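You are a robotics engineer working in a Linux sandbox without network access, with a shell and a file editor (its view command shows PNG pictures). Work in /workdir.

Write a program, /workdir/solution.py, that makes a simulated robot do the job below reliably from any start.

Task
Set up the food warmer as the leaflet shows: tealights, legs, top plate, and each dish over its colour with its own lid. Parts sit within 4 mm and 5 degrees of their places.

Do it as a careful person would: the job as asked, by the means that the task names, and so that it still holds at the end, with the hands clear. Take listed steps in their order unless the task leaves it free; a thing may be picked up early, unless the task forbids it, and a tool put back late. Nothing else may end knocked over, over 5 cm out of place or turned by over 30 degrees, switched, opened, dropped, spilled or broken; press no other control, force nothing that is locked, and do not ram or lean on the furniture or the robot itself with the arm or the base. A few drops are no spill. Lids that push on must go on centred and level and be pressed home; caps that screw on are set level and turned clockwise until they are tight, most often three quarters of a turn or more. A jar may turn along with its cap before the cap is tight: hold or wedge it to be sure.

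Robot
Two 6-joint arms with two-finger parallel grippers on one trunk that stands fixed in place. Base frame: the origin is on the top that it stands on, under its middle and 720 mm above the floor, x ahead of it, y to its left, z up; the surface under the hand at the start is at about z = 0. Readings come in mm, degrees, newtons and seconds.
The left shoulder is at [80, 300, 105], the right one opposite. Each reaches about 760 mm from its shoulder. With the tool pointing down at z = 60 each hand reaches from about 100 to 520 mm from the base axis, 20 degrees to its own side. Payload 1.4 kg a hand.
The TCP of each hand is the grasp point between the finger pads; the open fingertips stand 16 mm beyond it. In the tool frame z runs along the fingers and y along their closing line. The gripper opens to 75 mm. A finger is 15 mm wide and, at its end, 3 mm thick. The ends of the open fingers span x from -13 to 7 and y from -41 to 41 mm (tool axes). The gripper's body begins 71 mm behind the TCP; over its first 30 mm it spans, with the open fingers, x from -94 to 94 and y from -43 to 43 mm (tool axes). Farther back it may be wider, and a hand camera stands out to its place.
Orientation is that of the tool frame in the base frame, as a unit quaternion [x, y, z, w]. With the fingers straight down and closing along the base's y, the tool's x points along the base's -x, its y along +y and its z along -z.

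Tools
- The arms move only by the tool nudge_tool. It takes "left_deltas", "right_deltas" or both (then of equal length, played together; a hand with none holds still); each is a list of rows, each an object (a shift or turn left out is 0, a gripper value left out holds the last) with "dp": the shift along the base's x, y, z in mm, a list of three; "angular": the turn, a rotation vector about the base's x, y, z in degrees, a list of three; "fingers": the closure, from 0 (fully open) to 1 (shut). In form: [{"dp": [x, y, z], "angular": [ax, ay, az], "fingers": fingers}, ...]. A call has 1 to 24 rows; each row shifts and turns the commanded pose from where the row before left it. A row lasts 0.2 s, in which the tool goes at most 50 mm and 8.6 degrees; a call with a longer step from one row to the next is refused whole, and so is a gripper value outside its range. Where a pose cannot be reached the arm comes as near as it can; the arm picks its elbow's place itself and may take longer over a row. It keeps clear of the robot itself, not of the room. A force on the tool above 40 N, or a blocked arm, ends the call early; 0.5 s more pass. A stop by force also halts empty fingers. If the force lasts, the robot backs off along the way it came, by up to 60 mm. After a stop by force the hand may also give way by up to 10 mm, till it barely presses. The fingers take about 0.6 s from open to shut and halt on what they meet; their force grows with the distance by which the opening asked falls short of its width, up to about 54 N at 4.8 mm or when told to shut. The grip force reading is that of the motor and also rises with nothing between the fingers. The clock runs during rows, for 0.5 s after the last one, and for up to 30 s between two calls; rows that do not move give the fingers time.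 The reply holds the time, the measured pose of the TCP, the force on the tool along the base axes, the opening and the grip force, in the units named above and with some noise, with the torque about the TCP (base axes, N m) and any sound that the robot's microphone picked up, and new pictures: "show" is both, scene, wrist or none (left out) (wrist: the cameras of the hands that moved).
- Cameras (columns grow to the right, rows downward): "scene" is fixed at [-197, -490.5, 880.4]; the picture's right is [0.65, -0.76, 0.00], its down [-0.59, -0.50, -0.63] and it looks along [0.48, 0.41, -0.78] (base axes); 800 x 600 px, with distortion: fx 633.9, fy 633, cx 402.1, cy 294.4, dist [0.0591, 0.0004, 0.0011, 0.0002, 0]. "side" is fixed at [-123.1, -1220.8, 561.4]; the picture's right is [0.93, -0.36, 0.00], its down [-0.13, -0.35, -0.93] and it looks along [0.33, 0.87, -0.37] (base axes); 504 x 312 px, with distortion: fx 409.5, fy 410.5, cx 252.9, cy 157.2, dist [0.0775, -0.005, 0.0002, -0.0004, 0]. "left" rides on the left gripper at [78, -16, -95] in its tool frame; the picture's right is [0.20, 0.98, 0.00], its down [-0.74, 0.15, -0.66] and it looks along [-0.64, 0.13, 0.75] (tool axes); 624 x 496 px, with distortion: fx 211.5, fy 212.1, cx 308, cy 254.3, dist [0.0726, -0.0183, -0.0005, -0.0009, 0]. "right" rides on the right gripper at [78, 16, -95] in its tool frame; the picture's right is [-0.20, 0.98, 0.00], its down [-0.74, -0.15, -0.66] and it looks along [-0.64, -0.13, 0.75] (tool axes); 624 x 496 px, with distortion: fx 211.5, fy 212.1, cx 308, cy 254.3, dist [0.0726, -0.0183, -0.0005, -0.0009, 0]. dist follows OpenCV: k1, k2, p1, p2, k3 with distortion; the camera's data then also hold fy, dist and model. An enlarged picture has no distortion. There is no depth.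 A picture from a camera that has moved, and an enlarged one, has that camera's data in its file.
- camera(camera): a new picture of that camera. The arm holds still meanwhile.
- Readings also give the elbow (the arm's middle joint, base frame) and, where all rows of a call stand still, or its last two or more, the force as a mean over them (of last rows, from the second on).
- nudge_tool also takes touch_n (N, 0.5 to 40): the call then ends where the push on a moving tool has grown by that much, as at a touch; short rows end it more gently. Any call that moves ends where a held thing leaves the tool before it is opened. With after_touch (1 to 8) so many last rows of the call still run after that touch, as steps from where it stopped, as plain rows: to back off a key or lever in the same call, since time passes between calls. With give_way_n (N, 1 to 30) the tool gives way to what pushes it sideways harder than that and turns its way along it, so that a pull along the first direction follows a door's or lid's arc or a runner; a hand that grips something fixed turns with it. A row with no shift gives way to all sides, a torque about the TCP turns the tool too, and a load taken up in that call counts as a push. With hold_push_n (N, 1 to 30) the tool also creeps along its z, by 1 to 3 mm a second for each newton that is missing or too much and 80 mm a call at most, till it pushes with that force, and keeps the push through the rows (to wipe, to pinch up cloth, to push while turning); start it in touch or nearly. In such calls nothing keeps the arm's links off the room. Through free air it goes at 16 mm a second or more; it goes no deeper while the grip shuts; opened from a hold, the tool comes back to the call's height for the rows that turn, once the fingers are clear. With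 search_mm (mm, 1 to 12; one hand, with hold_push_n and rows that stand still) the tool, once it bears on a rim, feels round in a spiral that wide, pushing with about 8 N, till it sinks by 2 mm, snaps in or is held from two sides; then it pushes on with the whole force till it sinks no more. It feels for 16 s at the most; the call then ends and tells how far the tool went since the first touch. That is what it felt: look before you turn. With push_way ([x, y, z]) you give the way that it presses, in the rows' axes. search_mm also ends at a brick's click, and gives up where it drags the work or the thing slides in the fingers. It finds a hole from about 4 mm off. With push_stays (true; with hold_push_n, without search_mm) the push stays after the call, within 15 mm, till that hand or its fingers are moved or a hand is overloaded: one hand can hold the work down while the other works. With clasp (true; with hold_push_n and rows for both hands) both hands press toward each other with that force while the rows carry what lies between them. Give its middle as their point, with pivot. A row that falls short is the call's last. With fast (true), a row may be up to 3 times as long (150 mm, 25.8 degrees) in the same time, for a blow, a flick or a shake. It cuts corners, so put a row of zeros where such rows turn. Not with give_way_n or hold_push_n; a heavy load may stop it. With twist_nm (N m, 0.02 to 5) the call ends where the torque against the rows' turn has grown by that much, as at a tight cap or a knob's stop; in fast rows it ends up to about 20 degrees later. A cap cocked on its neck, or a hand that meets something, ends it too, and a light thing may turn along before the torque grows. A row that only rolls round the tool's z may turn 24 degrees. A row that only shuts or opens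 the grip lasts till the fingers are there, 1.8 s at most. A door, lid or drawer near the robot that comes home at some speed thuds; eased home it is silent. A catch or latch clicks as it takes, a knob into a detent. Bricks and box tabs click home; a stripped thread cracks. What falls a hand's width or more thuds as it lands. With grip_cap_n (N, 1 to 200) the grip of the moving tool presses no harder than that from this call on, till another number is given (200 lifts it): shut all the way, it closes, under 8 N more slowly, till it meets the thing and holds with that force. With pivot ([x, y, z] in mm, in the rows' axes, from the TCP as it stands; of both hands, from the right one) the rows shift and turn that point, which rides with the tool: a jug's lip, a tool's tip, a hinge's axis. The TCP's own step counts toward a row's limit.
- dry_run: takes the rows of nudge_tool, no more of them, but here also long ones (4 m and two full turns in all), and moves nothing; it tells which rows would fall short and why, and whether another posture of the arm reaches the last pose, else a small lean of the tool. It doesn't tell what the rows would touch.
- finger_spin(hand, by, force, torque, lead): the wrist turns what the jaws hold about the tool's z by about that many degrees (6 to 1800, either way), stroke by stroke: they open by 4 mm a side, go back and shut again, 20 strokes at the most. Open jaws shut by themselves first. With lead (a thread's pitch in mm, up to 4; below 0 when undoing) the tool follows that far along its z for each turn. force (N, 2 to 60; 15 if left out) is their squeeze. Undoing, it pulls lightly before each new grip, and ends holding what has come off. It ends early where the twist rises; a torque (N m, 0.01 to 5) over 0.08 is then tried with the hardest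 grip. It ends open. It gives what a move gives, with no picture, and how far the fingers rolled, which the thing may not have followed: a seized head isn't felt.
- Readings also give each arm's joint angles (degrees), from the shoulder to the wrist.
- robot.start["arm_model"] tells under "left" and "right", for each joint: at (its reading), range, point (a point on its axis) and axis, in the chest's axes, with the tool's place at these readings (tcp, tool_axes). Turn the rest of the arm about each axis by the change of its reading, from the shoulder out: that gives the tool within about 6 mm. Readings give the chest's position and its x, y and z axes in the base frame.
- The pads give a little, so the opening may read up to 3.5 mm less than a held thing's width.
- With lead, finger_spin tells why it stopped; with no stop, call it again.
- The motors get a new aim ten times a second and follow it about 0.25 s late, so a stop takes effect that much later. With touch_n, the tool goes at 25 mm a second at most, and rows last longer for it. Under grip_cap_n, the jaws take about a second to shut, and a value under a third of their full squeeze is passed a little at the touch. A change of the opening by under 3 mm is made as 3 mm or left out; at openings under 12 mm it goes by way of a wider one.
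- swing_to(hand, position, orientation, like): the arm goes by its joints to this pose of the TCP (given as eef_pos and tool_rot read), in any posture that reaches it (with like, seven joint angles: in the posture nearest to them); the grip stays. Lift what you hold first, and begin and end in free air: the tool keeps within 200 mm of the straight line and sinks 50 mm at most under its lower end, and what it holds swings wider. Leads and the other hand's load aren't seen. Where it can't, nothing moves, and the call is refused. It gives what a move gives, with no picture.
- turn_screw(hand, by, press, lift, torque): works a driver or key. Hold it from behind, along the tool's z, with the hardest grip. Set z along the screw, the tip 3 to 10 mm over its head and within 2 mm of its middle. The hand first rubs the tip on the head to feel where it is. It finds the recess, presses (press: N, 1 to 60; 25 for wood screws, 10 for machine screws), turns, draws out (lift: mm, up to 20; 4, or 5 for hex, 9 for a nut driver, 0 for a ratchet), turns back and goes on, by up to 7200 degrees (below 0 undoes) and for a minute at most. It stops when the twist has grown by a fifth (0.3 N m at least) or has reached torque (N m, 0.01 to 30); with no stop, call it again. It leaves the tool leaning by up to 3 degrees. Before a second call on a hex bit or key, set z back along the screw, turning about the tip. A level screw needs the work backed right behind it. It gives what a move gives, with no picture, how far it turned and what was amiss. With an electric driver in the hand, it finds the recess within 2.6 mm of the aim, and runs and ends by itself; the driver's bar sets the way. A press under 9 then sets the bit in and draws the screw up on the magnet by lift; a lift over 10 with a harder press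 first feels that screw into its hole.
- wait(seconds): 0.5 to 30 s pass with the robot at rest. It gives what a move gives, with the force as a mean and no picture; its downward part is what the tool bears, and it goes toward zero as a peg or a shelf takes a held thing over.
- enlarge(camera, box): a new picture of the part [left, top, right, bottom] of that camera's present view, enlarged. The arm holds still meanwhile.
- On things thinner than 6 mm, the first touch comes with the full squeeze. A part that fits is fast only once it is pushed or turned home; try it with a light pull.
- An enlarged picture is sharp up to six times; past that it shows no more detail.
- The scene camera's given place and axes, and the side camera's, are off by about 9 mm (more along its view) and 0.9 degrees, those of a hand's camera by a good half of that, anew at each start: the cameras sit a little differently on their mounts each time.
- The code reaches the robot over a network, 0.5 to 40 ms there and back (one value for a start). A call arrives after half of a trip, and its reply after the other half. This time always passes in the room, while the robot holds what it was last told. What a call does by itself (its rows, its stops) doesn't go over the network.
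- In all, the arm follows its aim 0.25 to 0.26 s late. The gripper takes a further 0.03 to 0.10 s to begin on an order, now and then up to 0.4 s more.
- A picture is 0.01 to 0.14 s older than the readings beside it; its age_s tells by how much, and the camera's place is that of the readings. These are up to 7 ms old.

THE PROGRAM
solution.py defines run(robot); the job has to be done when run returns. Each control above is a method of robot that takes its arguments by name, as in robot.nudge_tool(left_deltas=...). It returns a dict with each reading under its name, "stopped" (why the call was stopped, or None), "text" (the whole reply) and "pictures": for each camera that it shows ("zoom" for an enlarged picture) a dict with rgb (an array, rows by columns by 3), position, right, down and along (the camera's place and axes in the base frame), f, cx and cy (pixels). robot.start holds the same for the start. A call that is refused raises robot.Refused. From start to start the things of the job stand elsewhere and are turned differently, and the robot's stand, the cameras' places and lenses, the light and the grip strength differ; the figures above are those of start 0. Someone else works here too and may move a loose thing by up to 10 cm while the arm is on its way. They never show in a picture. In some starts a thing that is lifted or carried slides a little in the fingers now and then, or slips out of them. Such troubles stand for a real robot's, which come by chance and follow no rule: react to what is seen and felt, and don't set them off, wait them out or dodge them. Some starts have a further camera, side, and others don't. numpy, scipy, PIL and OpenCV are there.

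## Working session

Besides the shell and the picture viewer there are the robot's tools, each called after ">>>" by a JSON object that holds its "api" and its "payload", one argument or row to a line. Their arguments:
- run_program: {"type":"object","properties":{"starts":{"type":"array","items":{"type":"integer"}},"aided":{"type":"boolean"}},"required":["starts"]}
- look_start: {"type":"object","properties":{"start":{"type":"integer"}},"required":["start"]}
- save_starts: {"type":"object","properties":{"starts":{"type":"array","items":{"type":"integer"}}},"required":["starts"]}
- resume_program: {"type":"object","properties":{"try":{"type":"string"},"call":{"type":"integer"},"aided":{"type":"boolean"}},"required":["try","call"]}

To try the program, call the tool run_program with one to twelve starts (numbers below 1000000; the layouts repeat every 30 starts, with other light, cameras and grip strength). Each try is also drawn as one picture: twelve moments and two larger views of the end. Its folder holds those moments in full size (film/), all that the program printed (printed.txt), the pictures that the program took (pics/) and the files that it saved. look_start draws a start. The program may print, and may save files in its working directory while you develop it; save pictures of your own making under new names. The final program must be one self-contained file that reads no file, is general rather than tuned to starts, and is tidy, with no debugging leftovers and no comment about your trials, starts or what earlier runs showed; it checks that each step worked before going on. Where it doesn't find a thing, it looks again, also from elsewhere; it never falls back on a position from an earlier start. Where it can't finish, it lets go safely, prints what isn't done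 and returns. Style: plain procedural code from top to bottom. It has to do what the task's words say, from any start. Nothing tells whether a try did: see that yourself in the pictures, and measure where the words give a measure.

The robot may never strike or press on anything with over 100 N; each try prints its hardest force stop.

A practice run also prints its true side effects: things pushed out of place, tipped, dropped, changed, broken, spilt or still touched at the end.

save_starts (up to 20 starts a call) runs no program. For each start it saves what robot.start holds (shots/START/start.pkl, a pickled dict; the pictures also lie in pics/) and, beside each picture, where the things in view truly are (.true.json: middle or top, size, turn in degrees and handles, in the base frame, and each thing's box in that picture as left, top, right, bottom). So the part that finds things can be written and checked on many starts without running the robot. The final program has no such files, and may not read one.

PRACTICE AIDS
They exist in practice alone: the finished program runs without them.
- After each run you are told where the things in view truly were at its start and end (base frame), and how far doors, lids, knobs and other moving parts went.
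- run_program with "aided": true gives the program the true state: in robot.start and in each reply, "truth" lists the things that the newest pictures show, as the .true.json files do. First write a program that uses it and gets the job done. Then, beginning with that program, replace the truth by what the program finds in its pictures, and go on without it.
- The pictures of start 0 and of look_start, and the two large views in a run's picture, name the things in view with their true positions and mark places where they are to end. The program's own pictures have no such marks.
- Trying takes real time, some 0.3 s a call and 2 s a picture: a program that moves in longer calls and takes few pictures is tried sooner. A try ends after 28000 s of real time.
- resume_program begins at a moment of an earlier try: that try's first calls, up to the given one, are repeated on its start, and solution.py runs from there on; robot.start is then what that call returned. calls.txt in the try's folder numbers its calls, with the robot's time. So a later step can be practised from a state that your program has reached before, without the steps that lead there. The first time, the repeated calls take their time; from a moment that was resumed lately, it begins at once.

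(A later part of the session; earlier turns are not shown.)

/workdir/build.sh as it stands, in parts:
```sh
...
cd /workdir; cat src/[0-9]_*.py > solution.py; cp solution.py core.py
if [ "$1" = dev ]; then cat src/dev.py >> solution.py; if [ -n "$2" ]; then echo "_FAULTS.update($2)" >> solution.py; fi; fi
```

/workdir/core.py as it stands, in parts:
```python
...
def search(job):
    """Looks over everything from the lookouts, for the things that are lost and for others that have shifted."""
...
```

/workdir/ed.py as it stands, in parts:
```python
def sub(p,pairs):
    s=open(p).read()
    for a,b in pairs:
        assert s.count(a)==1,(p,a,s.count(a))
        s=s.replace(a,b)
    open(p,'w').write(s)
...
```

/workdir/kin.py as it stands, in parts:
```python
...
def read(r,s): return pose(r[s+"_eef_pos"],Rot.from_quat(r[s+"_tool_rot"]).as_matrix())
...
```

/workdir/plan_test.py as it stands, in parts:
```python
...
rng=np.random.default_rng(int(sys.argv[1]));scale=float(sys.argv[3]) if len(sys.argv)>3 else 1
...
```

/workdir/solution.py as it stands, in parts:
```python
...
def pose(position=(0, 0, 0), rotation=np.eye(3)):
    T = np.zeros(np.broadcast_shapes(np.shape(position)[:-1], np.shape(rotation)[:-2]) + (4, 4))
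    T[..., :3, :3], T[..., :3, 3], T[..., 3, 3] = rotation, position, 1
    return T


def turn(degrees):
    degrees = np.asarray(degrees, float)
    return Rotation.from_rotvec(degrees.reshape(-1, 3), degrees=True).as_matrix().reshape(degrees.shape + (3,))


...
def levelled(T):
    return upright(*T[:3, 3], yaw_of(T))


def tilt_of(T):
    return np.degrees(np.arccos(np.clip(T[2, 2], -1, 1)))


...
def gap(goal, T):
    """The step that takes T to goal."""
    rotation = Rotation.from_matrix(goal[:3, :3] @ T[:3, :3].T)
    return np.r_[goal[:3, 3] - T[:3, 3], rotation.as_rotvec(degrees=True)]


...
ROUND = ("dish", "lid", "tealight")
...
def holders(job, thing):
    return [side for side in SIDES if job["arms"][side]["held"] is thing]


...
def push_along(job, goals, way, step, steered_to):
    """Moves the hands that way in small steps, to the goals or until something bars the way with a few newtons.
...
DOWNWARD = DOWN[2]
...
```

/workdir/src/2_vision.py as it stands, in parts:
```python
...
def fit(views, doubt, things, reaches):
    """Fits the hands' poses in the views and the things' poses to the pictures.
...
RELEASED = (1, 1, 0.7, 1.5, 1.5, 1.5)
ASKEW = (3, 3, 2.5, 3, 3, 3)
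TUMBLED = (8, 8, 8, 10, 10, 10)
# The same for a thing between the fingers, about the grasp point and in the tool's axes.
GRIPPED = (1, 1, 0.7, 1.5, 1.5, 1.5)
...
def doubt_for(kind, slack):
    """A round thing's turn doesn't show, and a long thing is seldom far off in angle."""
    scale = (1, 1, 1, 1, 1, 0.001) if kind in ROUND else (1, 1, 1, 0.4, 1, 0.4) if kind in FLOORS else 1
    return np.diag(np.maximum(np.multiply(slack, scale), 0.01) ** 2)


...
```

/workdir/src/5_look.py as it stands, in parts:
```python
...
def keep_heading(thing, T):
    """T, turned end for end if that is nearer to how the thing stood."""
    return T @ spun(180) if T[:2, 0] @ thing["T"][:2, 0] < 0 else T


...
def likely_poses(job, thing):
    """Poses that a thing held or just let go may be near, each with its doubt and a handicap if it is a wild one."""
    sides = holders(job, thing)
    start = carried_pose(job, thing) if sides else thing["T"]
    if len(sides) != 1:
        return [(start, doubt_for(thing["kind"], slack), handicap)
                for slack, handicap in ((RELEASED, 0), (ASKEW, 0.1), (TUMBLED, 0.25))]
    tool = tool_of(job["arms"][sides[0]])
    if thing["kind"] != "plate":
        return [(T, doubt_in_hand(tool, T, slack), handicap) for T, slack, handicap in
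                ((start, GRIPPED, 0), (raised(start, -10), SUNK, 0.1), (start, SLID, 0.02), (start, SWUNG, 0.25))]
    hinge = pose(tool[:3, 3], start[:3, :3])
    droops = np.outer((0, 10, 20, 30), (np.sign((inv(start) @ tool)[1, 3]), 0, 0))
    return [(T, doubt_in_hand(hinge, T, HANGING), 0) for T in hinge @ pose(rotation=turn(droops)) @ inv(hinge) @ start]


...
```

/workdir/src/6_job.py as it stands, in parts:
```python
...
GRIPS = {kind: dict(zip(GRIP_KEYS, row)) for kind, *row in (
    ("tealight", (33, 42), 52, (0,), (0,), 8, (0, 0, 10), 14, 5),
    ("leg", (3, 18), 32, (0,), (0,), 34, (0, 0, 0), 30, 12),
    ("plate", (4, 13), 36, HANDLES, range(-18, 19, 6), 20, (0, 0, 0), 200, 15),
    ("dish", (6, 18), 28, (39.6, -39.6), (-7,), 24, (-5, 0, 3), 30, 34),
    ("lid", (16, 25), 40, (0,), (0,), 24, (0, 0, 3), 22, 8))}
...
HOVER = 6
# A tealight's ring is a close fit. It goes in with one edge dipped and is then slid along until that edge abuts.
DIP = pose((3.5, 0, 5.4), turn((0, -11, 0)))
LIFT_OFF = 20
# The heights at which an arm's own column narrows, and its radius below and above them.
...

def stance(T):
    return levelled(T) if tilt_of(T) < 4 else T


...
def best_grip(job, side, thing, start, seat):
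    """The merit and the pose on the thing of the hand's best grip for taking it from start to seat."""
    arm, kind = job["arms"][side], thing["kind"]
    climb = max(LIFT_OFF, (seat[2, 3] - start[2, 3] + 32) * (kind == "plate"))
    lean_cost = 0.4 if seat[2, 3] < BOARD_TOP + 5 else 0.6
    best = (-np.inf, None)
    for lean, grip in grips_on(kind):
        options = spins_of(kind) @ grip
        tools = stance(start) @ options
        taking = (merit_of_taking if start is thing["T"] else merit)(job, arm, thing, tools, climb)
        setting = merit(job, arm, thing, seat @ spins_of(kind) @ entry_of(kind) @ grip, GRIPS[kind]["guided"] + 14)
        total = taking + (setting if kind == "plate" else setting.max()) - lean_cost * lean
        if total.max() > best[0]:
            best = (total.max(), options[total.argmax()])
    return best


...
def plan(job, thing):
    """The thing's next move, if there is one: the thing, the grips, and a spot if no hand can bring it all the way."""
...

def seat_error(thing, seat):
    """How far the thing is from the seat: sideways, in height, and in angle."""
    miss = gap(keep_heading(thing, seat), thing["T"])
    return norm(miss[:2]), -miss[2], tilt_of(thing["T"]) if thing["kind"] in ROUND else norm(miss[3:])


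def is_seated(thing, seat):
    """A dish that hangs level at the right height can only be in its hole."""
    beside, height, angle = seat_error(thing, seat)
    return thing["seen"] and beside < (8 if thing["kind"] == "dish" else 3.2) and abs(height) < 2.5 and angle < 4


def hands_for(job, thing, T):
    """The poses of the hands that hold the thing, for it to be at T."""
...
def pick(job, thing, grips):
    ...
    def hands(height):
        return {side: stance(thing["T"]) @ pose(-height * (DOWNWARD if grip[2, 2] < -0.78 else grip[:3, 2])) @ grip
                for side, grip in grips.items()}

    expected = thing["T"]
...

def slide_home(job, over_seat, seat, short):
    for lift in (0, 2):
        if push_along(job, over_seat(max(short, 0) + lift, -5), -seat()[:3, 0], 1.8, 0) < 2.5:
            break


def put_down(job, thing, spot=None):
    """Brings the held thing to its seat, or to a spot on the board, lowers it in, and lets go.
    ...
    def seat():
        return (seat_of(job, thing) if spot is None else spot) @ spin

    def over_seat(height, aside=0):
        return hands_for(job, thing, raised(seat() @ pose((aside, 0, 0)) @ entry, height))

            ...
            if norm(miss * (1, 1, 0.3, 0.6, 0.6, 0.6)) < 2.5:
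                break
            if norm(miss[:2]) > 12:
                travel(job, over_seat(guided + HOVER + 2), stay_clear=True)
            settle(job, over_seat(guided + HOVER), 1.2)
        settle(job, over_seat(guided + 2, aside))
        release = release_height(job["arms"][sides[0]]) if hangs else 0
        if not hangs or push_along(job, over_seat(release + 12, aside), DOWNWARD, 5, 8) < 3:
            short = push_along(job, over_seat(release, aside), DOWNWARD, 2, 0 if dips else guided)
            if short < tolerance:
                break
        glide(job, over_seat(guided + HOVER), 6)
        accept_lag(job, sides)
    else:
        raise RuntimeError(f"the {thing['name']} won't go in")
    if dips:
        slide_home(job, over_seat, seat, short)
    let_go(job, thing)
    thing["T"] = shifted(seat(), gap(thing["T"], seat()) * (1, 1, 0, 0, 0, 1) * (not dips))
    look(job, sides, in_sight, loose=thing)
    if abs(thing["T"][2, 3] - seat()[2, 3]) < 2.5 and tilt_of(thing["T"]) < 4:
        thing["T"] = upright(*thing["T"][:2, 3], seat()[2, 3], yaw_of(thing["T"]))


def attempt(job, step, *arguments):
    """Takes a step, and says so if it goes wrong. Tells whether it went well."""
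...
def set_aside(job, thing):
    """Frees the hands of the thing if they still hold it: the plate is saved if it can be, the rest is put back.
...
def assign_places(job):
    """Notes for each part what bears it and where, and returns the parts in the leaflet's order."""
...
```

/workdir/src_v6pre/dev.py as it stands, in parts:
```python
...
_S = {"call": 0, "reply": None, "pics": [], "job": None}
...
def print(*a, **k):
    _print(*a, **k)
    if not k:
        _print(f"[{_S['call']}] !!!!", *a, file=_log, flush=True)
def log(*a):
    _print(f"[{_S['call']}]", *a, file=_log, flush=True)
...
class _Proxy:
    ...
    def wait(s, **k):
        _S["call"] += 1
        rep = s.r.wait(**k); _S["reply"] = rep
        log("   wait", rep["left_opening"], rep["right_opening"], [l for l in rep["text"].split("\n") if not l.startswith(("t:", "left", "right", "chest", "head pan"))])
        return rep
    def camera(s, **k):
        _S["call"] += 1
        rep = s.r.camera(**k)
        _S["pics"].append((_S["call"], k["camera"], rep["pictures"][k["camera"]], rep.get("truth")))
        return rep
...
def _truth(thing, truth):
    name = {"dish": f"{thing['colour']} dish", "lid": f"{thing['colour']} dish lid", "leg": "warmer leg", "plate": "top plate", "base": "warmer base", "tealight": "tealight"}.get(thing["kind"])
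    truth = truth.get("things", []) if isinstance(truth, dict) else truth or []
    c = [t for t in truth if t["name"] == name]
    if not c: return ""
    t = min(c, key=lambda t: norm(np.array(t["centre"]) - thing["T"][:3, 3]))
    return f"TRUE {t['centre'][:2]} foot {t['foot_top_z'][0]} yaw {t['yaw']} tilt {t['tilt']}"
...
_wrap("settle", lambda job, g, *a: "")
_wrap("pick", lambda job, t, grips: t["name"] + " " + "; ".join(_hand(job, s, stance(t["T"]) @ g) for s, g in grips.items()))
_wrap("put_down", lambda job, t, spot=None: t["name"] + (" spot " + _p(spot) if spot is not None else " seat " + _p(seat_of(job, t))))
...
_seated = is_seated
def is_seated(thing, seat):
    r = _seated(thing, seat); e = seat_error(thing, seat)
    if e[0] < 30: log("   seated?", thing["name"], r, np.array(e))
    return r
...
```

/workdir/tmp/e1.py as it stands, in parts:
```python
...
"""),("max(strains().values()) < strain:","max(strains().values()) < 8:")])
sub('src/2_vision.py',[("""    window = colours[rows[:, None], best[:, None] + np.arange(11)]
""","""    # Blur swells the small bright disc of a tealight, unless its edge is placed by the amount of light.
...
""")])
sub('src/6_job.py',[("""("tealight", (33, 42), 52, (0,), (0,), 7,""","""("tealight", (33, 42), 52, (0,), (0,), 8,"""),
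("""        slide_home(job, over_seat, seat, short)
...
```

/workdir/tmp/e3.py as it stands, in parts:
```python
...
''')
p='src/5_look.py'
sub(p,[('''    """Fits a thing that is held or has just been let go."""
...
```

```bash
cd /workdir && cat > tmp/e50.py <<'E'
from ed import *
sub("src/6_job.py", [
("""# A tealight's ring is a close fit. It goes in with one edge dipped and is then slid along until that edge abuts.
DIP = pose((3.5, 0, 5.4), turn((0, -11, 0)))
""", """# A tealight's ring is a close fit. One edge is dipped in and set on the floor, and the other then follows it.
DIP = pose((1.3, 0, 4.0), turn((0, -11, 0)))
"""),
("""def stance(T):
    return levelled(T) if tilt_of(T) < 4 else T
""", """def stance(thing, T):
    \"\"\"The pose that the hand goes by: upright, unless the thing is too far askew for the fingers to right it.\"\"\"
    return levelled(T) if tilt_of(T) < (15 if thing["kind"] == "tealight" else 4) else T


def is_level(thing):
    return tilt_of(thing["T"]) < (2.5 if thing["kind"] == "tealight" else 4)
"""),
("tools = stance(start) @ options", "tools = stance(thing, start) @ options"),
("""        return {side: stance(thing["T"]) @ pose(-height * (DOWNWARD if grip[2, 2] < -0.78 else grip[:3, 2])) @ grip
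                for side, grip in grips.items()}
""", """        T = stance(thing, thing["T"])
        return {side: T @ pose(-height * (DOWNWARD if grip[2, 2] < -0.78 else grip[:3, 2])) @ grip
                for side, grip in grips.items()}
"""),
("""def seat_error(thing, seat):
    \"\"\"How far the thing is from the seat: sideways, in height, and in angle.\"\"\"
    miss = gap(keep_heading(thing, seat), thing["T"])
    return norm(miss[:2]), -miss[2], tilt_of(thing["T"]) if thing["kind"] in ROUND else norm(miss[3:])


def is_seated(thing, seat):
    \"\"\"A dish that hangs level at the right height can only be in its hole.\"\"\"
    beside, height, angle = seat_error(thing, seat)
    return thing["seen"] and beside < (8 if thing["kind"] == "dish" else 3.2) and abs(height) < 2.5 and angle < 4
""", """def is_seated(thing, seat):
    \"\"\"A dish that hangs level at the right height can only be in its hole.\"\"\"
    miss = gap(keep_heading(thing, seat), thing["T"])
    centred = norm(miss[:2]) < (8 if thing["kind"] == "dish" else 3.2)
    aligned = is_level(thing) if thing["kind"] in ROUND else norm(miss[3:]) < 4
    return thing["seen"] and centred and abs(miss[2]) < 2.5 and aligned
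"""),
("""def slide_home(job, over_seat, seat, short):
    for lift in (0, 2):
        if push_along(job, over_seat(max(short, 0) + lift, -5), -seat()[:3, 0], 1.8, 0) < 2.5:
            break


""", ""),
("""            short = push_along(job, over_seat(release, aside), DOWNWARD, 2, 0 if dips else guided)
            if short < tolerance:
                break
""", """            if push_along(job, over_seat(release, aside), DOWNWARD, 2, 0 if dips else guided) < tolerance:
                break
"""),
("""    if dips:
        slide_home(job, over_seat, seat, short)
""", ""),
("""< 2.5 and tilt_of(thing["T"]) < 4:""", """< 2.5 and is_level(thing):"""),
])
sub("src/2_vision.py", [("ASKEW = (3, 3, 2.5, 3, 3, 3)\n", "ASKEW = (3, 3, 2.5, 3, 3, 3)\nPERCHED = (3, 3, 2.5, 9, 9, 3)\n")])
sub("src/5_look.py", [("""        return [(start, doubt_for(thing["kind"], slack), handicap)
                for slack, handicap in ((RELEASED, 0), (ASKEW, 0.1), (TUMBLED, 0.25))]
""", """        usual = PERCHED if thing["kind"] == "tealight" else RELEASED
        return [(start, doubt_for(thing["kind"], slack), handicap)
                for slack, handicap in ((usual, 0), (ASKEW, 0.1), (TUMBLED, 0.25))]
""")])
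sub("src/dev.py", [("stance(t[\"T\"]) @ g", "stance(t, t[\"T\"]) @ g"),
("r = _seated(thing, seat); e = seat_error(thing, seat)", "r = _seated(thing, seat); m = gap(keep_heading(thing, seat), thing[\"T\"]); e = norm(m[:2]), -m[2], tilt_of(thing[\"T\"]) if thing[\"kind\"] in ROUND else norm(m[3:])")])
E
PYTHONPATH=. python3 tmp/e50.py
cat > src/dev_tea.py <<'E'


# ==== stress test of the tealight's insertion ====
_seat_of, _let = seat_of, let_go
def seat_of(job, thing):
    return pose(_S.get("bias", np.zeros(3)) * bool(holders(job, thing))) @ _seat_of(job, thing)
def let_go(job, thing):
    _S["axis"] = levelled(thing["T"])[:3, :3]
    _S["rel"] = (thing["T"] - _seat_of(job, thing))[:3, 3] @ _S["axis"]
    _let(job, thing)
def build(job):
    global is_seated
    order = assign_places(job); rng = _S["rng"]; real = is_seated
    def report(tag, thing, bias):
        job["robot"].wait(seconds=2)
        rep = job["robot"].camera(camera="right" if thing["along"] * job["base"]["T"][1, 1] < 50 else "left"); del _S["pics"][:]
        log("TEATEST", tag, bias @ _S["axis"], _S["rel"], real(thing, seat_of(job, thing)), _truth(thing, rep.get("truth")))
    for thing in order[:3]:
        for k in range(8):
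            if not thing["placed"]: attempt(job, move_on, thing); set_aside(job, thing)
        report("first", thing, np.zeros(3))
        for k in range(4):
            if not thing["placed"]: break
            GRIPS["tealight"]["tips"] = 9
            is_seated = lambda *a: False
            ok = attempt(job, pick, *plan(job, thing)[:2]); is_seated = real
            GRIPS["tealight"]["tips"] = 8
            if not ok: set_aside(job, thing); continue
            _S["bias"] = levelled(thing["T"])[:3, :3] @ (rng.uniform(-1, 1, 3) * (3, 1.5, 0.7))
            attempt(job, put_down, thing); bias = _S.pop("bias"); set_aside(job, thing)
            report("biased", thing, bias)
            thing["placed"] = real(thing, seat_of(job, thing))
            for j in range(4):
                if not thing["placed"]:
                    attempt(job, move_on, thing); set_aside(job, thing); report("again", thing, np.zeros(3))
E
./build.sh dev && cat src/dev_tea.py >> solution.py && python3 -c "import ast;ast.parse(open('solution.py').read())" && grep -n "seat_error\|slide_home" solution.py *.py | grep -v "^t[0-9]" | head; cat plan_test.py | head -40
```

```text
"""Whole job on the kinematic stand-in with sampled arm errors."""
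import sys,io,contextlib
from fake import *
core.look=core.search=lambda *a,**k:None
rng=np.random.default_rng(int(sys.argv[1]));scale=float(sys.argv[3]) if len(sys.argv)>3 else 1
import fake
for n in range(int(sys.argv[2])):
    robot=Fake(0);job=fake.job=new_job(robot)
    for t in job['things']: t['T']=t['home']=upright(*W[t['name']]);t['seen']=True
    job['base']['colour']=list(COLOURS)
    for a in job['arms'].values(): a['errors'][:9]=rng.normal(size=9)*(0.7,0.4,0.6,3,1.5,1.8,3,3,2)*scale
    cur={};hist=[]
    def pick_(job,t,g,f=pick):
        robot.width=np.mean(GRIPS[t['kind']]['spans']);hist.append(t['name'][0]+t['name'].split()[-1][0]+''.join(s[0].upper() for s in g));f(job,t,g)
    core.pick=pick_;o=io.StringIO();t0=time.time()
    with contextlib.redirect_stdout(o): park(job,SIDES);ok=attempt(job,core.build)
    msgs=o.getvalue().strip().split('\n')
    print(ok,*[a['errors'][1:4].sum().round(1) for a in job['arms'].values()],' '.join(hist),robot.calls,f'{time.time()-t0:.0f}s',len(msgs),sorted(set(m[:60] for m in msgs))[-3:],flush=True)
```

>>> {"api": "run_program", "payload": {
  "starts": [63,37,56,44,58,61],
  "aided": true
}}

```text
start 63: the program ran to its end; ended at 869 s after 656 calls; force stops 0; side effects: none; picture: runs/028_start63/film.png
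truly, at the start (base frame, mm): warmer leg middle [441.0, 215.0, 53.0], turned 0.0 degrees; warmer leg middle [441.0, 338.0, 53.0], turned 0.0 degrees; top plate middle [406.0, -190.0, 40.0], turned -90.0 degrees; tealight middle [473.0, 40.0, 16.0], turned -90.0 degrees; red dish middle [221.0, 185.0, 27.0], turned -90.0 degrees; red dish lid middle [331.0, -450.0, 29.0], turned -90.0 degrees; tealight middle [473.0, 112.0, 16.0], turned -90.0 degrees; yellow dish middle [346.0, 205.0, 27.0], turned -90.0 degrees; yellow dish lid middle [445.0, -450.0, 29.0], turned -90.0 degrees; tealight middle [371.0, 325.0, 16.0], turned -90.0 degrees; green dish middle [271.0, 315.0, 27.0], turned -90.0 degrees; green dish lid middle [217.0, -450.0, 29.0], turned -90.0 degrees; warmer base middle [241.0, -190.0, 21.0], turned -90.0 degrees; warmer parts board middle [331.0, -60.0, 10.0], turned -90.0 degrees; blue drying cloth middle [602.0, -497.0, 22.0], its own corners [[544.0, -388.0, 1.0], [603.0, -503.0, 1.0], [513.0, -625.0, 13.0], [666.0, -511.0, 1.0]], 18% lying open; food warmer leaflet middle [599.0, -60.0, 133.0], turned -90.0 degrees
truly, at the end (base frame, mm): warmer leg middle [441.0, 215.0, 53.0], turned 0.0 degrees; warmer leg middle [441.0, 338.0, 53.0], turned 0.0 degrees; top plate middle [406.0, -190.0, 40.0], turned -90.0 degrees; tealight middle [241.0, -288.0, 30.0], turned 164.0 degrees; red dish middle [221.0, 185.0, 27.0], turned -90.0 degrees; red dish lid middle [331.0, -450.0, 29.0], turned -90.0 degrees; tealight middle [242.0, -190.0, 30.0], turned -115.0 degrees; yellow dish middle [346.0, 205.0, 27.0], turned -90.0 degrees; yellow dish lid middle [445.0, -450.0, 29.0], turned -90.0 degrees; tealight middle [241.0, -92.0, 30.0], turned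 99.0 degrees; green dish middle [271.0, 315.0, 27.0], turned -90.0 degrees; green dish lid middle [217.0, -450.0, 29.0], turned -90.0 degrees; warmer base middle [241.0, -190.0, 21.0], turned -90.0 degrees; blue drying cloth middle [602.0, -497.0, 22.0], its own corners [[544.0, -388.0, 1.0], [603.0, -503.0, 1.0], [513.0, -625.0, 13.0], [666.0, -511.0, 1.0]], 18% lying open; warmer parts board middle [331.0, -60.0, 10.0], turned -90.0 degrees
Setback: the tealight 2 has been moved.
Not in place: plate, red dish, yellow dish, green dish, red lid, yellow lid, green lid, leg 1, leg 2

start 37: the program ran to its end; ended at 894 s after 648 calls; force stops 0; side effects: none; picture: runs/028_start37/film.png
truly, at the start (base frame, mm): warmer leg middle [441.0, 215.0, 53.0], turned 0.0 degrees; warmer leg middle [441.0, 338.0, 53.0], turned 0.0 degrees; top plate middle [406.0, -190.0, 40.0], turned -90.0 degrees; tealight middle [473.0, 40.0, 16.0], turned -90.0 degrees; red dish middle [221.0, 185.0, 27.0], turned -90.0 degrees; red dish lid middle [331.0, -450.0, 29.0], turned -90.0 degrees; tealight middle [473.0, 112.0, 16.0], turned -90.0 degrees; yellow dish middle [346.0, 205.0, 27.0], turned -90.0 degrees; yellow dish lid middle [445.0, -450.0, 29.0], turned -90.0 degrees; tealight middle [371.0, 325.0, 16.0], turned -90.0 degrees; green dish middle [271.0, 315.0, 27.0], turned -90.0 degrees; green dish lid middle [217.0, -450.0, 29.0], turned -90.0 degrees; warmer base middle [241.0, -190.0, 21.0], turned -90.0 degrees; warmer parts board middle [331.0, -60.0, 10.0], turned -90.0 degrees; food warmer leaflet middle [605.0, -73.0, 133.0], turned -89.0 degrees; blue drying cloth middle [602.0, -497.0, 22.0], its own corners [[544.0, -388.0,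 1.0], [603.0, -503.0, 1.0], [513.0, -625.0, 13.0], [666.0, -511.0, 1.0]], 18% lying open
truly, at the end (base frame, mm): warmer leg middle [441.0, 215.0, 53.0], turned 0.0 degrees; warmer leg middle [441.0, 338.0, 53.0], turned 0.0 degrees; top plate middle [406.0, -190.0, 40.0], turned -90.0 degrees; tealight middle [241.0, -289.0, 30.0], turned -12.0 degrees; red dish middle [221.0, 185.0, 27.0], turned -90.0 degrees; red dish lid middle [331.0, -450.0, 29.0], turned -90.0 degrees; tealight middle [242.0, -190.0, 30.0], turned -99.0 degrees; yellow dish middle [346.0, 205.0, 27.0], turned -90.0 degrees; yellow dish lid middle [445.0, -450.0, 29.0], turned -90.0 degrees; tealight middle [241.0, -92.0, 30.0], turned 108.0 degrees; green dish middle [271.0, 315.0, 27.0], turned -90.0 degrees; green dish lid middle [217.0, -450.0, 29.0], turned -90.0 degrees; warmer base middle [241.0, -190.0, 21.0], turned -90.0 degrees; warmer parts board middle [331.0, -60.0, 10.0], turned -90.0 degrees; blue drying cloth middle [602.0, -497.0, 22.0], its own corners [[544.0, -388.0, 1.0], [603.0, -503.0, 1.0], [513.0, -625.0, 13.0], [666.0, -511.0, 1.0]], 18% lying open
Setback: the tealight 2 slipped out of the right hand.
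Not in place: plate, red dish, yellow dish, green dish, red lid, yellow lid, green lid, leg 1, leg 2

start 56: the program ran to its end; ended at 739 s after 555 calls; force stops 0; side effects: none; picture: runs/028_start56/film.png
truly, at the start (base frame, mm): warmer leg middle [441.0, 215.0, 53.0], turned 0.0 degrees; warmer leg middle [441.0, 338.0, 53.0], turned 0.0 degrees; top plate middle [406.0, -190.0, 40.0], turned -90.0 degrees; tealight middle [473.0, 40.0, 16.0], turned -90.0 degrees; red dish middle [221.0, 185.0, 27.0], turned -90.0 degrees; red dish lid middle [331.0, -450.0, 29.0], turned -90.0 degrees; tealight middle [473.0, 112.0, 16.0], turned -90.0 degrees; yellow dish middle [346.0, 205.0, 27.0], turned -90.0 degrees; yellow dish lid middle [445.0, -450.0, 29.0], turned -90.0 degrees; tealight middle [371.0, 325.0, 16.0], turned -90.0 degrees; green dish middle [271.0, 315.0, 27.0], turned -90.0 degrees; green dish lid middle [217.0, -450.0, 29.0], turned -90.0 degrees; warmer base middle [241.0, -190.0, 21.0], turned -90.0 degrees; warmer parts board middle [331.0, -60.0, 10.0], turned -90.0 degrees; blue drying cloth middle [602.0, -497.0, 22.0], its own corners [[544.0, -388.0, 1.0], [603.0, -503.0, 1.0], [513.0, -625.0, 13.0], [666.0, -511.0, 1.0]], 18% lying open; food warmer leaflet middle [599.0, -60.0, 133.0], turned -90.0 degrees
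truly, at the end (base frame, mm): warmer leg middle [441.0, 215.0, 53.0], turned 0.0 degrees; warmer leg middle [441.0, 338.0, 53.0], turned 0.0 degrees; top plate middle [406.0, -190.0, 40.0], turned -90.0 degrees; tealight middle [241.0, -288.0, 30.0], turned 161.0 degrees; red dish middle [221.0, 185.0, 27.0], turned -90.0 degrees; red dish lid middle [331.0, -450.0, 29.0], turned -90.0 degrees; tealight middle [241.0, -191.0, 30.0], turned -179.0 degrees; yellow dish middle [346.0, 205.0, 27.0], turned -90.0 degrees; yellow dish lid middle [445.0, -450.0, 29.0], turned -90.0 degrees; tealight middle [241.0, -92.0, 30.0], turned 108.0 degrees; green dish middle [271.0, 315.0, 27.0], turned -90.0 degrees; green dish lid middle [217.0, -450.0, 29.0], turned -90.0 degrees; warmer base middle [241.0, -190.0, 21.0], turned -90.0 degrees; blue drying cloth middle [602.0, -497.0, 22.0], its own corners [[544.0, -388.0, 1.0], [603.0, -503.0, 1.0], [513.0, -625.0, 13.0], [666.0, -511.0, 1.0]], 18% lying open; warmer parts board middle [331.0, -60.0, 10.0], turned -90.0 degrees
Not in place: plate, red dish, yellow dish, green dish, red lid, yellow lid, green lid, leg 1, leg 2

start 44: the program ran to its end; ended at 800 s after 606 calls; force stops 0; side effects: none; picture: runs/028_start44/film.png
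truly, at the start (base frame, mm): warmer leg middle [441.0, 215.0, 53.0], turned 0.0 degrees; warmer leg middle [441.0, 338.0, 53.0], turned 0.0 degrees; top plate middle [406.0, -190.0, 40.0], turned -90.0 degrees; tealight middle [473.0, 40.0, 16.0], turned -90.0 degrees; red dish middle [221.0, 185.0, 27.0], turned -90.0 degrees; red dish lid middle [331.0, -450.0, 29.0], turned -90.0 degrees; tealight middle [473.0, 112.0, 16.0], turned -90.0 degrees; yellow dish middle [346.0, 205.0, 27.0], turned -90.0 degrees; yellow dish lid middle [445.0, -450.0, 29.0], turned -90.0 degrees; tealight middle [371.0, 325.0, 16.0], turned -90.0 degrees; green dish middle [271.0, 315.0, 27.0], turned -90.0 degrees; green dish lid middle [217.0, -450.0, 29.0], turned -90.0 degrees; warmer base middle [241.0, -190.0, 21.0], turned -90.0 degrees; warmer parts board middle [331.0, -60.0, 10.0], turned -90.0 degrees; blue drying cloth middle [602.0, -497.0, 22.0], its own corners [[544.0, -388.0, 1.0], [603.0, -503.0, 1.0], [513.0, -625.0, 13.0], [666.0, -511.0, 1.0]], 18% lying open; food warmer leaflet middle [609.0, -35.0, 133.0], turned -90.0 degrees
truly, at the end (base frame, mm): warmer leg middle [441.0, 215.0, 53.0], turned 0.0 degrees; warmer leg middle [441.0, 338.0, 53.0], turned 0.0 degrees; top plate middle [406.0, -190.0, 40.0], turned -90.0 degrees; tealight middle [242.0, -287.0, 30.0], turned 76.0 degrees; red dish middle [221.0, 185.0, 27.0], turned -90.0 degrees; red dish lid middle [331.0, -450.0, 29.0], turned -90.0 degrees; tealight middle [242.0, -190.0, 30.0], turned -113.0 degrees; yellow dish middle [346.0, 205.0, 27.0], turned -90.0 degrees; yellow dish lid middle [445.0, -450.0, 29.0], turned -90.0 degrees; tealight middle [241.0, -92.0, 30.0], turned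 100.0 degrees; green dish middle [271.0, 315.0, 27.0], turned -90.0 degrees; green dish lid middle [217.0, -450.0, 29.0], turned -90.0 degrees; warmer base middle [241.0, -190.0, 21.0], turned -90.0 degrees; blue drying cloth middle [602.0, -497.0, 22.0], its own corners [[544.0, -388.0, 1.0], [603.0, -503.0, 1.0], [513.0, -625.0, 13.0], [666.0, -511.0, 1.0]], 18% lying open; warmer parts board middle [331.0, -60.0, 10.0], turned -90.0 degrees
Not in place: plate, red dish, yellow dish, green dish, red lid, yellow lid, green lid, leg 1, leg 2

start 58: the program ran to its end; ended at 862 s after 661 calls; force stops 0; side effects: none; picture: runs/028_start58/film.png
truly, at the start (base frame, mm): warmer leg middle [441.0, 215.0, 53.0], turned 0.0 degrees; warmer leg middle [441.0, 338.0, 53.0], turned 0.0 degrees; top plate middle [406.0, -190.0, 40.0], turned -90.0 degrees; tealight middle [473.0, 40.0, 16.0], turned -90.0 degrees; red dish middle [221.0, 185.0, 27.0], turned -90.0 degrees; red dish lid middle [331.0, -450.0, 29.0], turned -90.0 degrees; tealight middle [473.0, 112.0, 16.0], turned -90.0 degrees; yellow dish middle [346.0, 205.0, 27.0], turned -90.0 degrees; yellow dish lid middle [445.0, -450.0, 29.0], turned -90.0 degrees; tealight middle [371.0, 325.0, 16.0], turned -90.0 degrees; green dish middle [271.0, 315.0, 27.0], turned -90.0 degrees; green dish lid middle [217.0, -450.0, 29.0], turned -90.0 degrees; warmer base middle [241.0, -190.0, 21.0], turned -90.0 degrees; warmer parts board middle [331.0, -60.0, 10.0], turned -90.0 degrees; blue drying cloth middle [602.0, -497.0, 22.0], its own corners [[544.0, -388.0, 1.0], [603.0, -503.0, 1.0], [513.0, -625.0, 13.0], [666.0, -511.0, 1.0]], 18% lying open; food warmer leaflet middle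 [599.0, -60.0, 133.0], turned -90.0 degrees
truly, at the end (base frame, mm): warmer leg middle [441.0, 215.0, 53.0], turned 0.0 degrees; warmer leg middle [441.0, 338.0, 53.0], turned 0.0 degrees; top plate middle [406.0, -190.0, 40.0], turned -90.0 degrees; tealight middle [241.0, -288.0, 30.0], turned 100.0 degrees; red dish middle [221.0, 185.0, 27.0], turned -90.0 degrees; red dish lid middle [331.0, -450.0, 29.0], turned -90.0 degrees; tealight middle [242.0, -190.0, 30.0], turned -62.0 degrees; yellow dish middle [346.0, 205.0, 27.0], turned -90.0 degrees; yellow dish lid middle [445.0, -450.0, 29.0], turned -90.0 degrees; tealight middle [241.0, -92.0, 30.0], turned 91.0 degrees; green dish middle [271.0, 315.0, 27.0], turned -90.0 degrees; green dish lid middle [217.0, -450.0, 29.0], turned -90.0 degrees; warmer base middle [241.0, -190.0, 21.0], turned -90.0 degrees; warmer parts board middle [331.0, -60.0, 10.0], turned -90.0 degrees; blue drying cloth middle [602.0, -497.0, 22.0], its own corners [[544.0, -388.0, 1.0], [603.0, -503.0, 1.0], [513.0, -625.0, 13.0], [666.0, -511.0, 1.0]], 18% lying open
Setback: something is in the hand's way.
Not in place: plate, red dish, yellow dish, green dish, red lid, yellow lid, green lid, leg 1, leg 2

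start 61: the program ran to its end; ended at 867 s after 629 calls; force stops 0; side effects: none; picture: runs/028_start61/film.png
truly, at the start (base frame, mm): warmer leg middle [441.0, 215.0, 53.0], turned 0.0 degrees; warmer leg middle [441.0, 338.0, 53.0], turned 0.0 degrees; top plate middle [406.0, -190.0, 40.0], turned -90.0 degrees; tealight middle [473.0, 40.0, 16.0], turned -90.0 degrees; red dish middle [221.0, 185.0, 27.0], turned -90.0 degrees; red dish lid middle [331.0, -450.0, 29.0], turned -90.0 degrees; tealight middle [473.0, 112.0, 16.0], turned -90.0 degrees; yellow dish middle [346.0, 205.0, 27.0], turned -90.0 degrees; yellow dish lid middle [445.0, -450.0, 29.0], turned -90.0 degrees; tealight middle [371.0, 325.0, 16.0], turned -90.0 degrees; green dish middle [271.0, 315.0, 27.0], turned -90.0 degrees; green dish lid middle [217.0, -450.0, 29.0], turned -90.0 degrees; warmer base middle [241.0, -190.0, 21.0], turned -90.0 degrees; warmer parts board middle [331.0, -60.0, 10.0], turned -90.0 degrees; blue drying cloth middle [602.0, -497.0, 22.0], its own corners [[544.0, -388.0, 1.0], [603.0, -503.0, 1.0], [513.0, -625.0, 13.0], [666.0, -511.0, 1.0]], 18% lying open; food warmer leaflet middle [599.0, -60.0, 133.0], turned -90.0 degrees
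truly, at the end (base frame, mm): warmer leg middle [441.0, 215.0, 53.0], turned 0.0 degrees; warmer leg middle [441.0, 338.0, 53.0], turned 0.0 degrees; top plate middle [406.0, -190.0, 40.0], turned -90.0 degrees; tealight middle [241.0, -288.0, 30.0], turned 154.0 degrees; red dish middle [221.0, 185.0, 27.0], turned -90.0 degrees; red dish lid middle [331.0, -450.0, 29.0], turned -90.0 degrees; tealight middle [242.0, -190.0, 30.0], turned -95.0 degrees; yellow dish middle [346.0, 205.0, 27.0], turned -90.0 degrees; yellow dish lid middle [445.0, -450.0, 29.0], turned -90.0 degrees; tealight middle [242.0, -92.0, 30.0], turned 104.0 degrees; green dish middle [271.0, 315.0, 27.0], turned -90.0 degrees; green dish lid middle [217.0, -450.0, 29.0], turned -90.0 degrees; warmer base middle [241.0, -190.0, 21.0], turned -90.0 degrees; blue drying cloth middle [602.0, -497.0, 22.0], its own corners [[544.0, -388.0, 1.0], [603.0, -503.0, 1.0], [513.0, -625.0, 13.0], [666.0, -511.0, 1.0]], 18% lying open; warmer parts board middle [331.0, -60.0, 10.0], turned -90.0 degrees
Setback: the tealight 2 slipped out of the right hand.
Not in place: plate, red dish, yellow dish, green dish, red lid, yellow lid, green lid, leg 1, leg 2
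```

```bash
cd /workdir && python3 - <<'E'
import glob,re,numpy as np
rows=[]
for d in sorted(glob.glob('runs/028*')):
    for l in open(d+'/log.txt'):
        m=re.search(r'\[(\d+)\] TEATEST (\w+) \[(.*?)\] \[(.*?)\] (\w+) TRUE \[(.*?)\] foot (\S+) yaw \S+ tilt (\S+)',l)
        if m: rows.append((d[-2:],int(m[1]),m[2],np.array(m[3].split(),float),np.array(m[4].split(),float),m[5],float(m[8])))
print(len(rows))
for tag in('first','again'):
    R=[r for r in rows if r[2]==tag];print(tag,len(R),'level',sum(r[6]<1 for r in R))
print('misjudged',[(r[0],r[1],r[5],r[6]) for r in rows if (r[5]=='True')!=(r[6]<1)])
for r in sorted(rows,key=lambda r:r[4][0]): print(r[0],r[1],r[2][:2],r[4].round(1),'tilt',r[6] if r[6] else '-',end=' | ')
E
```

```text
126
first 18 level 18
again 36 level 27
misjudged [('37', 489, 'False', 0.0)]
58 142 bi [-0.3  0.6  3.2] tilt - | 37 429 bi [-0.2  1.2  3.8] tilt - | 58 291 bi [-0.2  0.3  4.5] tilt - | 58 320 bi [-0.1  0.4  4.1] tilt - | 37 361 bi [-0.   1.2  3.4] tilt - | 58 559 bi [0.  0.1 3.8] tilt - | 44 604 ag [ 0.1 -0.2  4.3] tilt - | 56 419 bi [ 0.2 -0.   3.4] tilt - | 63 371 bi [ 0.2 -0.1  4.9] tilt - | 44 145 bi [ 0.4 -0.1  4.7] tilt - | 44 171 bi [ 0.4 -0.6  3.7] tilt - | 61 627 bi [ 0.4 -1.1  4.3] tilt - | 63 229 bi [0.4 0.1 4.9] tilt - | 63 654 bi [ 0.4 -1.3  4.7] tilt - | 37 623 bi [0.5 0.8 4.8] tilt - | 44 350 ag [0.5 0.7 4.4] tilt - | 56 553 bi [ 0.5 -1.2  3.5] tilt - | 61 225 bi [0.5 0.5 3.4] tilt - | 61 581 bi [ 0.5 -0.7  2.9] tilt - | 37 601 bi [0.6 0.  4. ] tilt - | 58 193 bi [0.6 0.2 4.6] tilt - | 37 646 bi [0.7 0.5 3.6] tilt - | 58 373 ag [ 0.7 -0.7  3.6] tilt 5.0 | 61 307 bi [ 0.7 -0.3  4.6] tilt - | 63 159 ag [0.7 0.1 4. ] tilt - | 44 422 bi [ 0.8 -1.3  3.5] tilt - | 44 558 bi [0.8 0.9 3.9] tilt - | 56 284 bi [0.8 1.  4.1]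 tilt - | 58 119 bi [0.8 0.2 4. ] tilt - | 58 171 bi [0.8 1.5 2.9] tilt - | 58 423 bi [0.8 0.3 3.1] tilt - | 61 203 bi [ 0.8 -0.2  3.8] tilt - | 61 334 bi [ 0.8 -0.9  3.5] tilt - | 61 178 ag [ 0.9 -0.3  3.7] tilt - | 37 406 ag [1.  0.4 4.4] tilt - | 37 550 fi [ 1.  -0.8  3.5] tilt - | 44 393 ag [1.  0.2 3.7] tilt - | 61 282 fi [1.  0.  2.8] tilt - | 61 534 fi [ 1.  -0.4  3.4] tilt - | 37 477 ag [1.1 0.4 4.5] tilt 5.0 | 37 489 ag [1.1 0.4 4.5] tilt - | 37 513 ag [1.1 0.4 4.5] tilt - | 37 515 ag [1.1 0.4 4.5] tilt - | 44 89 fi [1.1 0.2 4.5] tilt - | 44 120 bi [ 1.1 -0.2  4.6] tilt - | 58 94 fi [ 1.1 -0.1  4.3] tilt - | 58 266 fi [ 1.1 -0.2  3.4] tilt - | 63 92 fi [ 1.1 -0.5  4.1] tilt - | 63 480 ag [ 1.1 -0.7  4. ] tilt - | 37 577 bi [1.2 1.3 4.6] tilt - | 63 426 fi [ 1.2 -0.4  3.5] tilt - | 44 486 bi [ 1.3 -0.5  4.1] tilt - | 56 452 fi [1.3 0.4 4.4] tilt - | 58 534 ag [1.3 0.1 4.7] tilt - | 63 114 bi [ 1.3 -0.4  3.7] tilt - | 63 345 bi [ 1.3 -0.5  4.3] tilt - | 44 214 ag [ 1.4 -0.1  3.8] tilt - | 44 455 fi [ 1.4 -0.4  4.1] tilt - | 56 259 fi [ 1.4 -0.3  3.8] tilt - | 56 335 ag [ 1.4 -0.   3.4] tilt - | 58 486 fi [ 1.4 -0.4  4.6] tilt - | 58 659 ag [ 1.4 -0.1  4.3] tilt - | 63 298 fi [1.5 0.2 3.7] tilt - | 37 186 ag [1.6 0.3 4.4] tilt - | 61 84 fi [1.6 0.3 4.2] tilt - | 63 557 ag [1.6 0.4 3.9] tilt - | 63 632 ag [ 1.6 -0.4  3.9] tilt - | 37 337 fi [ 1.7 -0.2  4.5] tilt - | 56 115 bi [ 1.7 -0.1  4.7] tilt - | 56 478 bi [1.7 0.6 3.9] tilt - | 61 485 ag [ 1.7 -0.3  3.5] tilt 5.0 | 63 321 bi [1.7 0.8 3.2] tilt - | 56 88 fi [1.8 0.5 3.5] tilt - | 56 139 bi [1.8 1.2 3.8] tilt - | 56 192 bi [1.8 1.3 3.8] tilt - | 58 396 ag [1.8 0.4 3.1] tilt - | 58 609 ag [1.8 0.1 4.6] tilt - | 61 131 ag [1.8 0.2 3.6] tilt - | 61 437 ag [ 1.8 -0.1  4.2] tilt - | 61 603 bi [ 1.8 -0.5  3.2] tilt -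 | 63 204 ag [ 1.8 -0.1  3.9] tilt - | 63 394 bi [1.8 0.8 3.6] tilt - | 37 275 bi [ 1.9 -1.6  3.5] tilt - | 56 393 ag [ 1.9 -0.2  3.2] tilt - | 56 499 bi [ 1.9 -0.6  4.8] tilt - | 63 528 ag [ 1.9 -0.2  3.3] tilt 6.0 | 63 608 ag [ 1.9 -0.1  4.7] tilt 10.0 | 37 135 ag [2.  0.2 3.8] tilt - | 37 231 ag [2.  0.5 3.8] tilt 6.0 | 37 254 ag [ 2.  -0.1  3.6] tilt - | 44 278 fi [ 2.  -0.1  3.7] tilt - | 56 525 bi [2.  0.2 5.1] tilt - | 37 89 fi [2.1 0.2 4.5] tilt - | 44 301 bi [ 2.1 -1.2  4.4] tilt - | 44 531 ag [ 2.1 -0.3  4.1] tilt - | 56 168 bi [2.1 1.2 4.9] tilt - | 61 381 ag [ 2.2 -0.3  4.3] tilt 8.0 | 61 392 ag [ 2.2 -0.3  4.3] tilt 6.0 | 61 416 ag [ 2.2 -0.3  4.3] tilt 6.0 | 58 638 bi [2.3 0.5 4. ] tilt 6.0 | 61 506 ag [ 2.3 -0.   4.4] tilt - | 44 581 bi [2.5 0.  2.8] tilt 5.0 | 56 361 bi [ 2.5 -1.2  2.9] tilt 7.0 | 63 457 bi [2.5 0.9 3.3] tilt 6.0 | 63 584 bi [2.5 1.5 3.4] tilt 5.0 | 44 193 bi [2.7 1.1 3.5] tilt 6.0 | 58 509 bi [2.8 0.9 3.4] tilt 6.0 | 58 583 bi [ 2.9 -0.2  4.5] tilt 7.0 | 37 113 bi [3.  1.2 3.9] tilt 8.0 | 37 210 bi [ 3.  -0.7  3.7] tilt 7.0 | 37 157 bi [3.2 1.5 4.6] tilt 6.0 | 44 326 bi [ 3.3 -0.3  3.3] tilt 7.0 | 61 558 bi [ 3.3 -2.   3.4] tilt - | 44 508 bi [3.4 0.4 3.1] tilt 6.0 | 58 346 bi [3.4 0.1 3.9] tilt 8.0 | 61 152 bi [3.4 1.6 4. ] tilt 7.0 | 63 183 bi [3.5 0.8 3. ] tilt 6.0 | 37 385 bi [ 3.6 -0.9  3.6] tilt 9.0 | 37 454 bi [ 3.9 -1.2  4.3] tilt 9.0 | 61 357 bi [3.9 0.2 4.6] tilt 8.0 | 44 372 bi [ 4.2 -0.4  4.4] tilt 8.0 | 61 105 bi [4.2 1.4 4.5] tilt 8.0 | 56 311 bi [4.4 0.3 4.6] tilt 8.0 | 61 462 bi [4.6 0.6 3.7] tilt 9.0 | 63 505 bi [5.  0.2 3.2] tilt 9.0 | 63 137 bi [5.2 0.4 4.1] tilt 9.0 | 
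```

```bash
cd /workdir && cat lg.sh; python3 - <<'E'
import glob,re,numpy as np
rows=[]
for d in sorted(glob.glob('runs/028*')):
    for l in open(d+'/log.txt'):
        m=re.search(r'\[(\d+)\] TEATEST biased \[(.*?)\] \[(.*?)\] (\w+) TRUE \[(.*?)\] foot (\S+) yaw \S+ tilt (\S+)',l)
        if m: rows.append((float(m[2].split()[0])+1.3,float(m[3].split()[0]),int(m[7])))
print(' '.join(f"{a:.1f}>{b:.1f}{'T' if t else ''}" for a,b,t in sorted(rows)))
E
./lg.sh 028_start37 454 516 'PICK|LET_GO|!!!|look tea|TEATEST|seated|SEARCH|FOUND|op [0-9]\.' 200
```

```text
#!/bin/bash
# lg.sh run from to [grep]
f=$( [ -d runs/$1 ] && echo runs/$1 || ls -d runs/$1* | head -1)/log.txt
awk -v a=$2 -v b=$3 '{n=substr($1,2)+0; if(n>=a&&n<=b) print}' $f | grep -E "${4:-.}" | grep -v "SETTLE " | sed -E 's/ +/ /g; s/\[ /[/g; s/ cpu.*//; s/ t [0-9.]+$//; s/-0\. /0 /g; s/\. / /g; s/\.\]/]/g' | cut -c1-${5:-190}
-1.6>0.5 -1.4>-0.0 -1.3>0.0 -1.3>0.2 -1.2>0.7 -1.1>-0.3 -1.1>0.4 -0.9>0.2 -0.8>0.8 -0.7>-0.2 -0.7>-0.1 -0.7>0.5 -0.6>0.4 -0.4>0.8 -0.3>0.4 -0.3>0.8 -0.2>-0.2 -0.2>0.5 -0.2>0.8 -0.1>0.6 0.0>0.5 0.0>0.6 0.1>0.7 0.1>0.8 0.2>0.8 0.2>1.1 0.3>0.8 0.4>1.3 0.4>1.8 0.5>0.8 0.7>0.4 0.7>0.4 0.8>1.7 0.9>1.3 1.1>1.2 1.1>1.9 1.3>1.8 1.4>1.7 1.4>2.5T 1.5>1.7 1.5>1.8 1.6>2.5T 1.7>1.8 1.7>2.0 1.7>2.5T 1.8>2.7T 1.9>1.3 1.9>1.9 2.0>2.5T 2.0>3.3T 2.2>2.1 2.7>2.1 2.9>2.3T 2.9>3.4T 3.0>2.8T 3.1>2.9T 3.3>3.0T 3.3>3.2T 3.4>3.9T 3.5>3.5T 3.5>3.9T 3.7>3.0T 3.7>3.4T 3.7>4.2T 3.8>3.3 3.8>3.6T 3.9>3.4T 3.9>4.2T 3.9>4.4T 3.9>4.6T 3.9>5.0T 4.2>5.2T
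[454] seated? tealight 2 False [3.7 3 9.1]
[454] TEATEST biased [2.2 -1.1 -0.3] [3.9 -1.2 4.3] False TRUE [244.0, -190.0] foot 21.0 yaw -100.0 tilt 9
[454] seated? tealight 2 False [3.7 3 9.1]
[454] seated? tealight 2 False [3.7 3 9.1]
[454] PICK tealight 2 right at [248.6 -191.2 48.9] lean 0 roll -0
[458] look tealight 2 [248.5 -190.9 25.5] yaw 29.7 tilt 9.5 change [-0.1 0.3 0.6 1 -0.3 0 ] TRUE [244.0, -190.0] foot 21.0 yaw -100.0 tilt 9
[458] seated? tealight 2 False [3.5 3.6 9.5]
[464] look tealight 2 [249.6 -189.3 43.5] yaw 29.8 tilt 9.3 change [1.3 0.5 0.3 0.2 -0.2 -0.2] TRUE [245.0, -189.0] foot 39.0 yaw -100.0 tilt 9
[466] look tealight 2 [246.1 -189.9 42.2] yaw 29.8 tilt 11.3 change [-0.3 0.4 -0.1 -0.1 -0.4 0.2] TRUE [241.0, -190.0] foot 37.0 yaw -99.0 tilt 10
[472] LET_GO tealight 2 [246 -190.4 26.4] yaw 29.7 tilt 11.0 right at [244.5 -192 48.7] lean 3 roll -1
[475] look tealight 2 [246.6 -191.1 23.6] yaw 29.6 tilt 6.3 change [1.4 0.1 1.8 1.2 -6.2 0 ] TRUE [242.0, -190.0] foot 22.0 yaw -100.0 tilt 5
[475] seated? tealight 2 False [1.5 1.8 6.3]
[477] seated? tealight 2 False [1.5 1.8 6.3]
[477] TEATEST again [0 0 0] [1.1 0.4 4.5] False TRUE [242.0, -190.0] foot 22.0 yaw -100.0 tilt 5
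[477] seated? tealight 2 False [1.5 1.8 6.3]
[477] PICK tealight 2 right at [246.6 -191.1 47.6] lean 0 roll -1
[481] look tealight 2 [246.4 -191.5 23.9] yaw 29.7 tilt 6.3 change [-0.2 -0.3 0.3 -1.3 -0.2 0 ] TRUE [242.0, -190.0] foot 22.0 yaw -100.0 tilt 5
[481] seated? tealight 2 False [1.3 2.1 6.3]
[487] !!!! Setback: the tealight 2 slipped out of the right hand.
[489] seated? tealight 2 False [1.9 20.7 6.6]
[489] TEATEST again [0 0 0] [1.1 0.4 4.5] False TRUE [242.0, -190.0] foot 22.0 yaw -99.0 tilt 0
[489] SEARCH ['tealight 2']
[490] .r n24 cmd [-15.4 -220.2 82.6 -0.4 0.2 -61.8] got [-16.4 -219.4 82.4 -0.5 0.4 -61.6] at [226.3 -407.7 148.3] F [-0.9 1.1 -2.4] op 0.0 g 0.2
[491] .r n4 cmd [-18.7 -22.6 10.8 0 0 -8.1] got [-17.8 -22.6 10.2 0 -0.1 -8.2] at [208.5 -430.3 158.5] F [0.9 0.5 -1.3] op 0.0 g 0.0
[502] .r n6 cmd [21.1 28.4 0.8 0 -0.1 10 ] got [20.6 27.6 1.2 0.1 -0.1 9.5] at [229.2 -402.9 159.9] F [-0.5 0.7 -1.2] op 0.0 g 0.0
[504] .r n12 cmd [29.1 103.8 -0.6 -0.1 -0.5 30.4] got [29.7 104.1 0 -0.1 -0.7 30.6] at [258.9 -298.8 159.9] F [0.4 0.1 -0.1] op 0.0 g 0.1
[506] .r n12 cmd [-27.2 103 -0.6 0 0.1 29.8] got [-26.8 102.5 -0.9 0.2 0 29.7] at [232.1 -196.3 159 ] F [1.6 0 0 ] op 0.0 g 0.1
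[508] .r n12 cmd [-75.1 76.7 0.3 -0.2 0 30.1] got [-75.5 76.9 -0.6 -0.6 0 30.2] at [156.6 -119.4 158.4] F [0.5 -0.9 -0.5] op 0.0 g 0.0
[510] .r n21 cmd [211.3 44.7 -5.9 11.5 -9.8 -25.1] got [209.7 45.3 -5 11.8 -10.1 -24.8] at [366.3 -74.1 153.4] F [-1.5 -1.4 -1.3] op 0.0 g 0.1
[511] FOUND? tealight 2 True [245.7 -191.6 22.1] yaw 30.0 tilt 0.6 TRUE [242.0, -190.0] foot 22.0 yaw -99.0 tilt 0
[513] seated? tealight 2 True [0.7 0.3 0.6]
[513] TEATEST again [0 0 0] [1.1 0.4 4.5] True TRUE [242.0, -190.0] foot 22.0 yaw -99.0 tilt 0
[513] seated? tealight 2 True [0.7 0.3 0.6]
[513] seated? tealight 2 True [0.7 0.3 0.6]
[515] seated? tealight 2 True [0.7 0.3 0.6]
[515] TEATEST again [0 0 0] [1.1 0.4 4.5] True TRUE [242.0, -190.0] foot 22.0 yaw -99.0 tilt 0
[515] PICK tealight 1 left at [379.4 323.5 32 ] lean 0 roll 92
[516] .r n24 cmd [-60.3 -295.9 3.7 -2 10.1 -50.8] got [-57.8 -294.8 4 -2.2 11 -50.6] at [308.7 -368.9 157.6] F [1 1 -0.7] op 0.0 g 0.1
```

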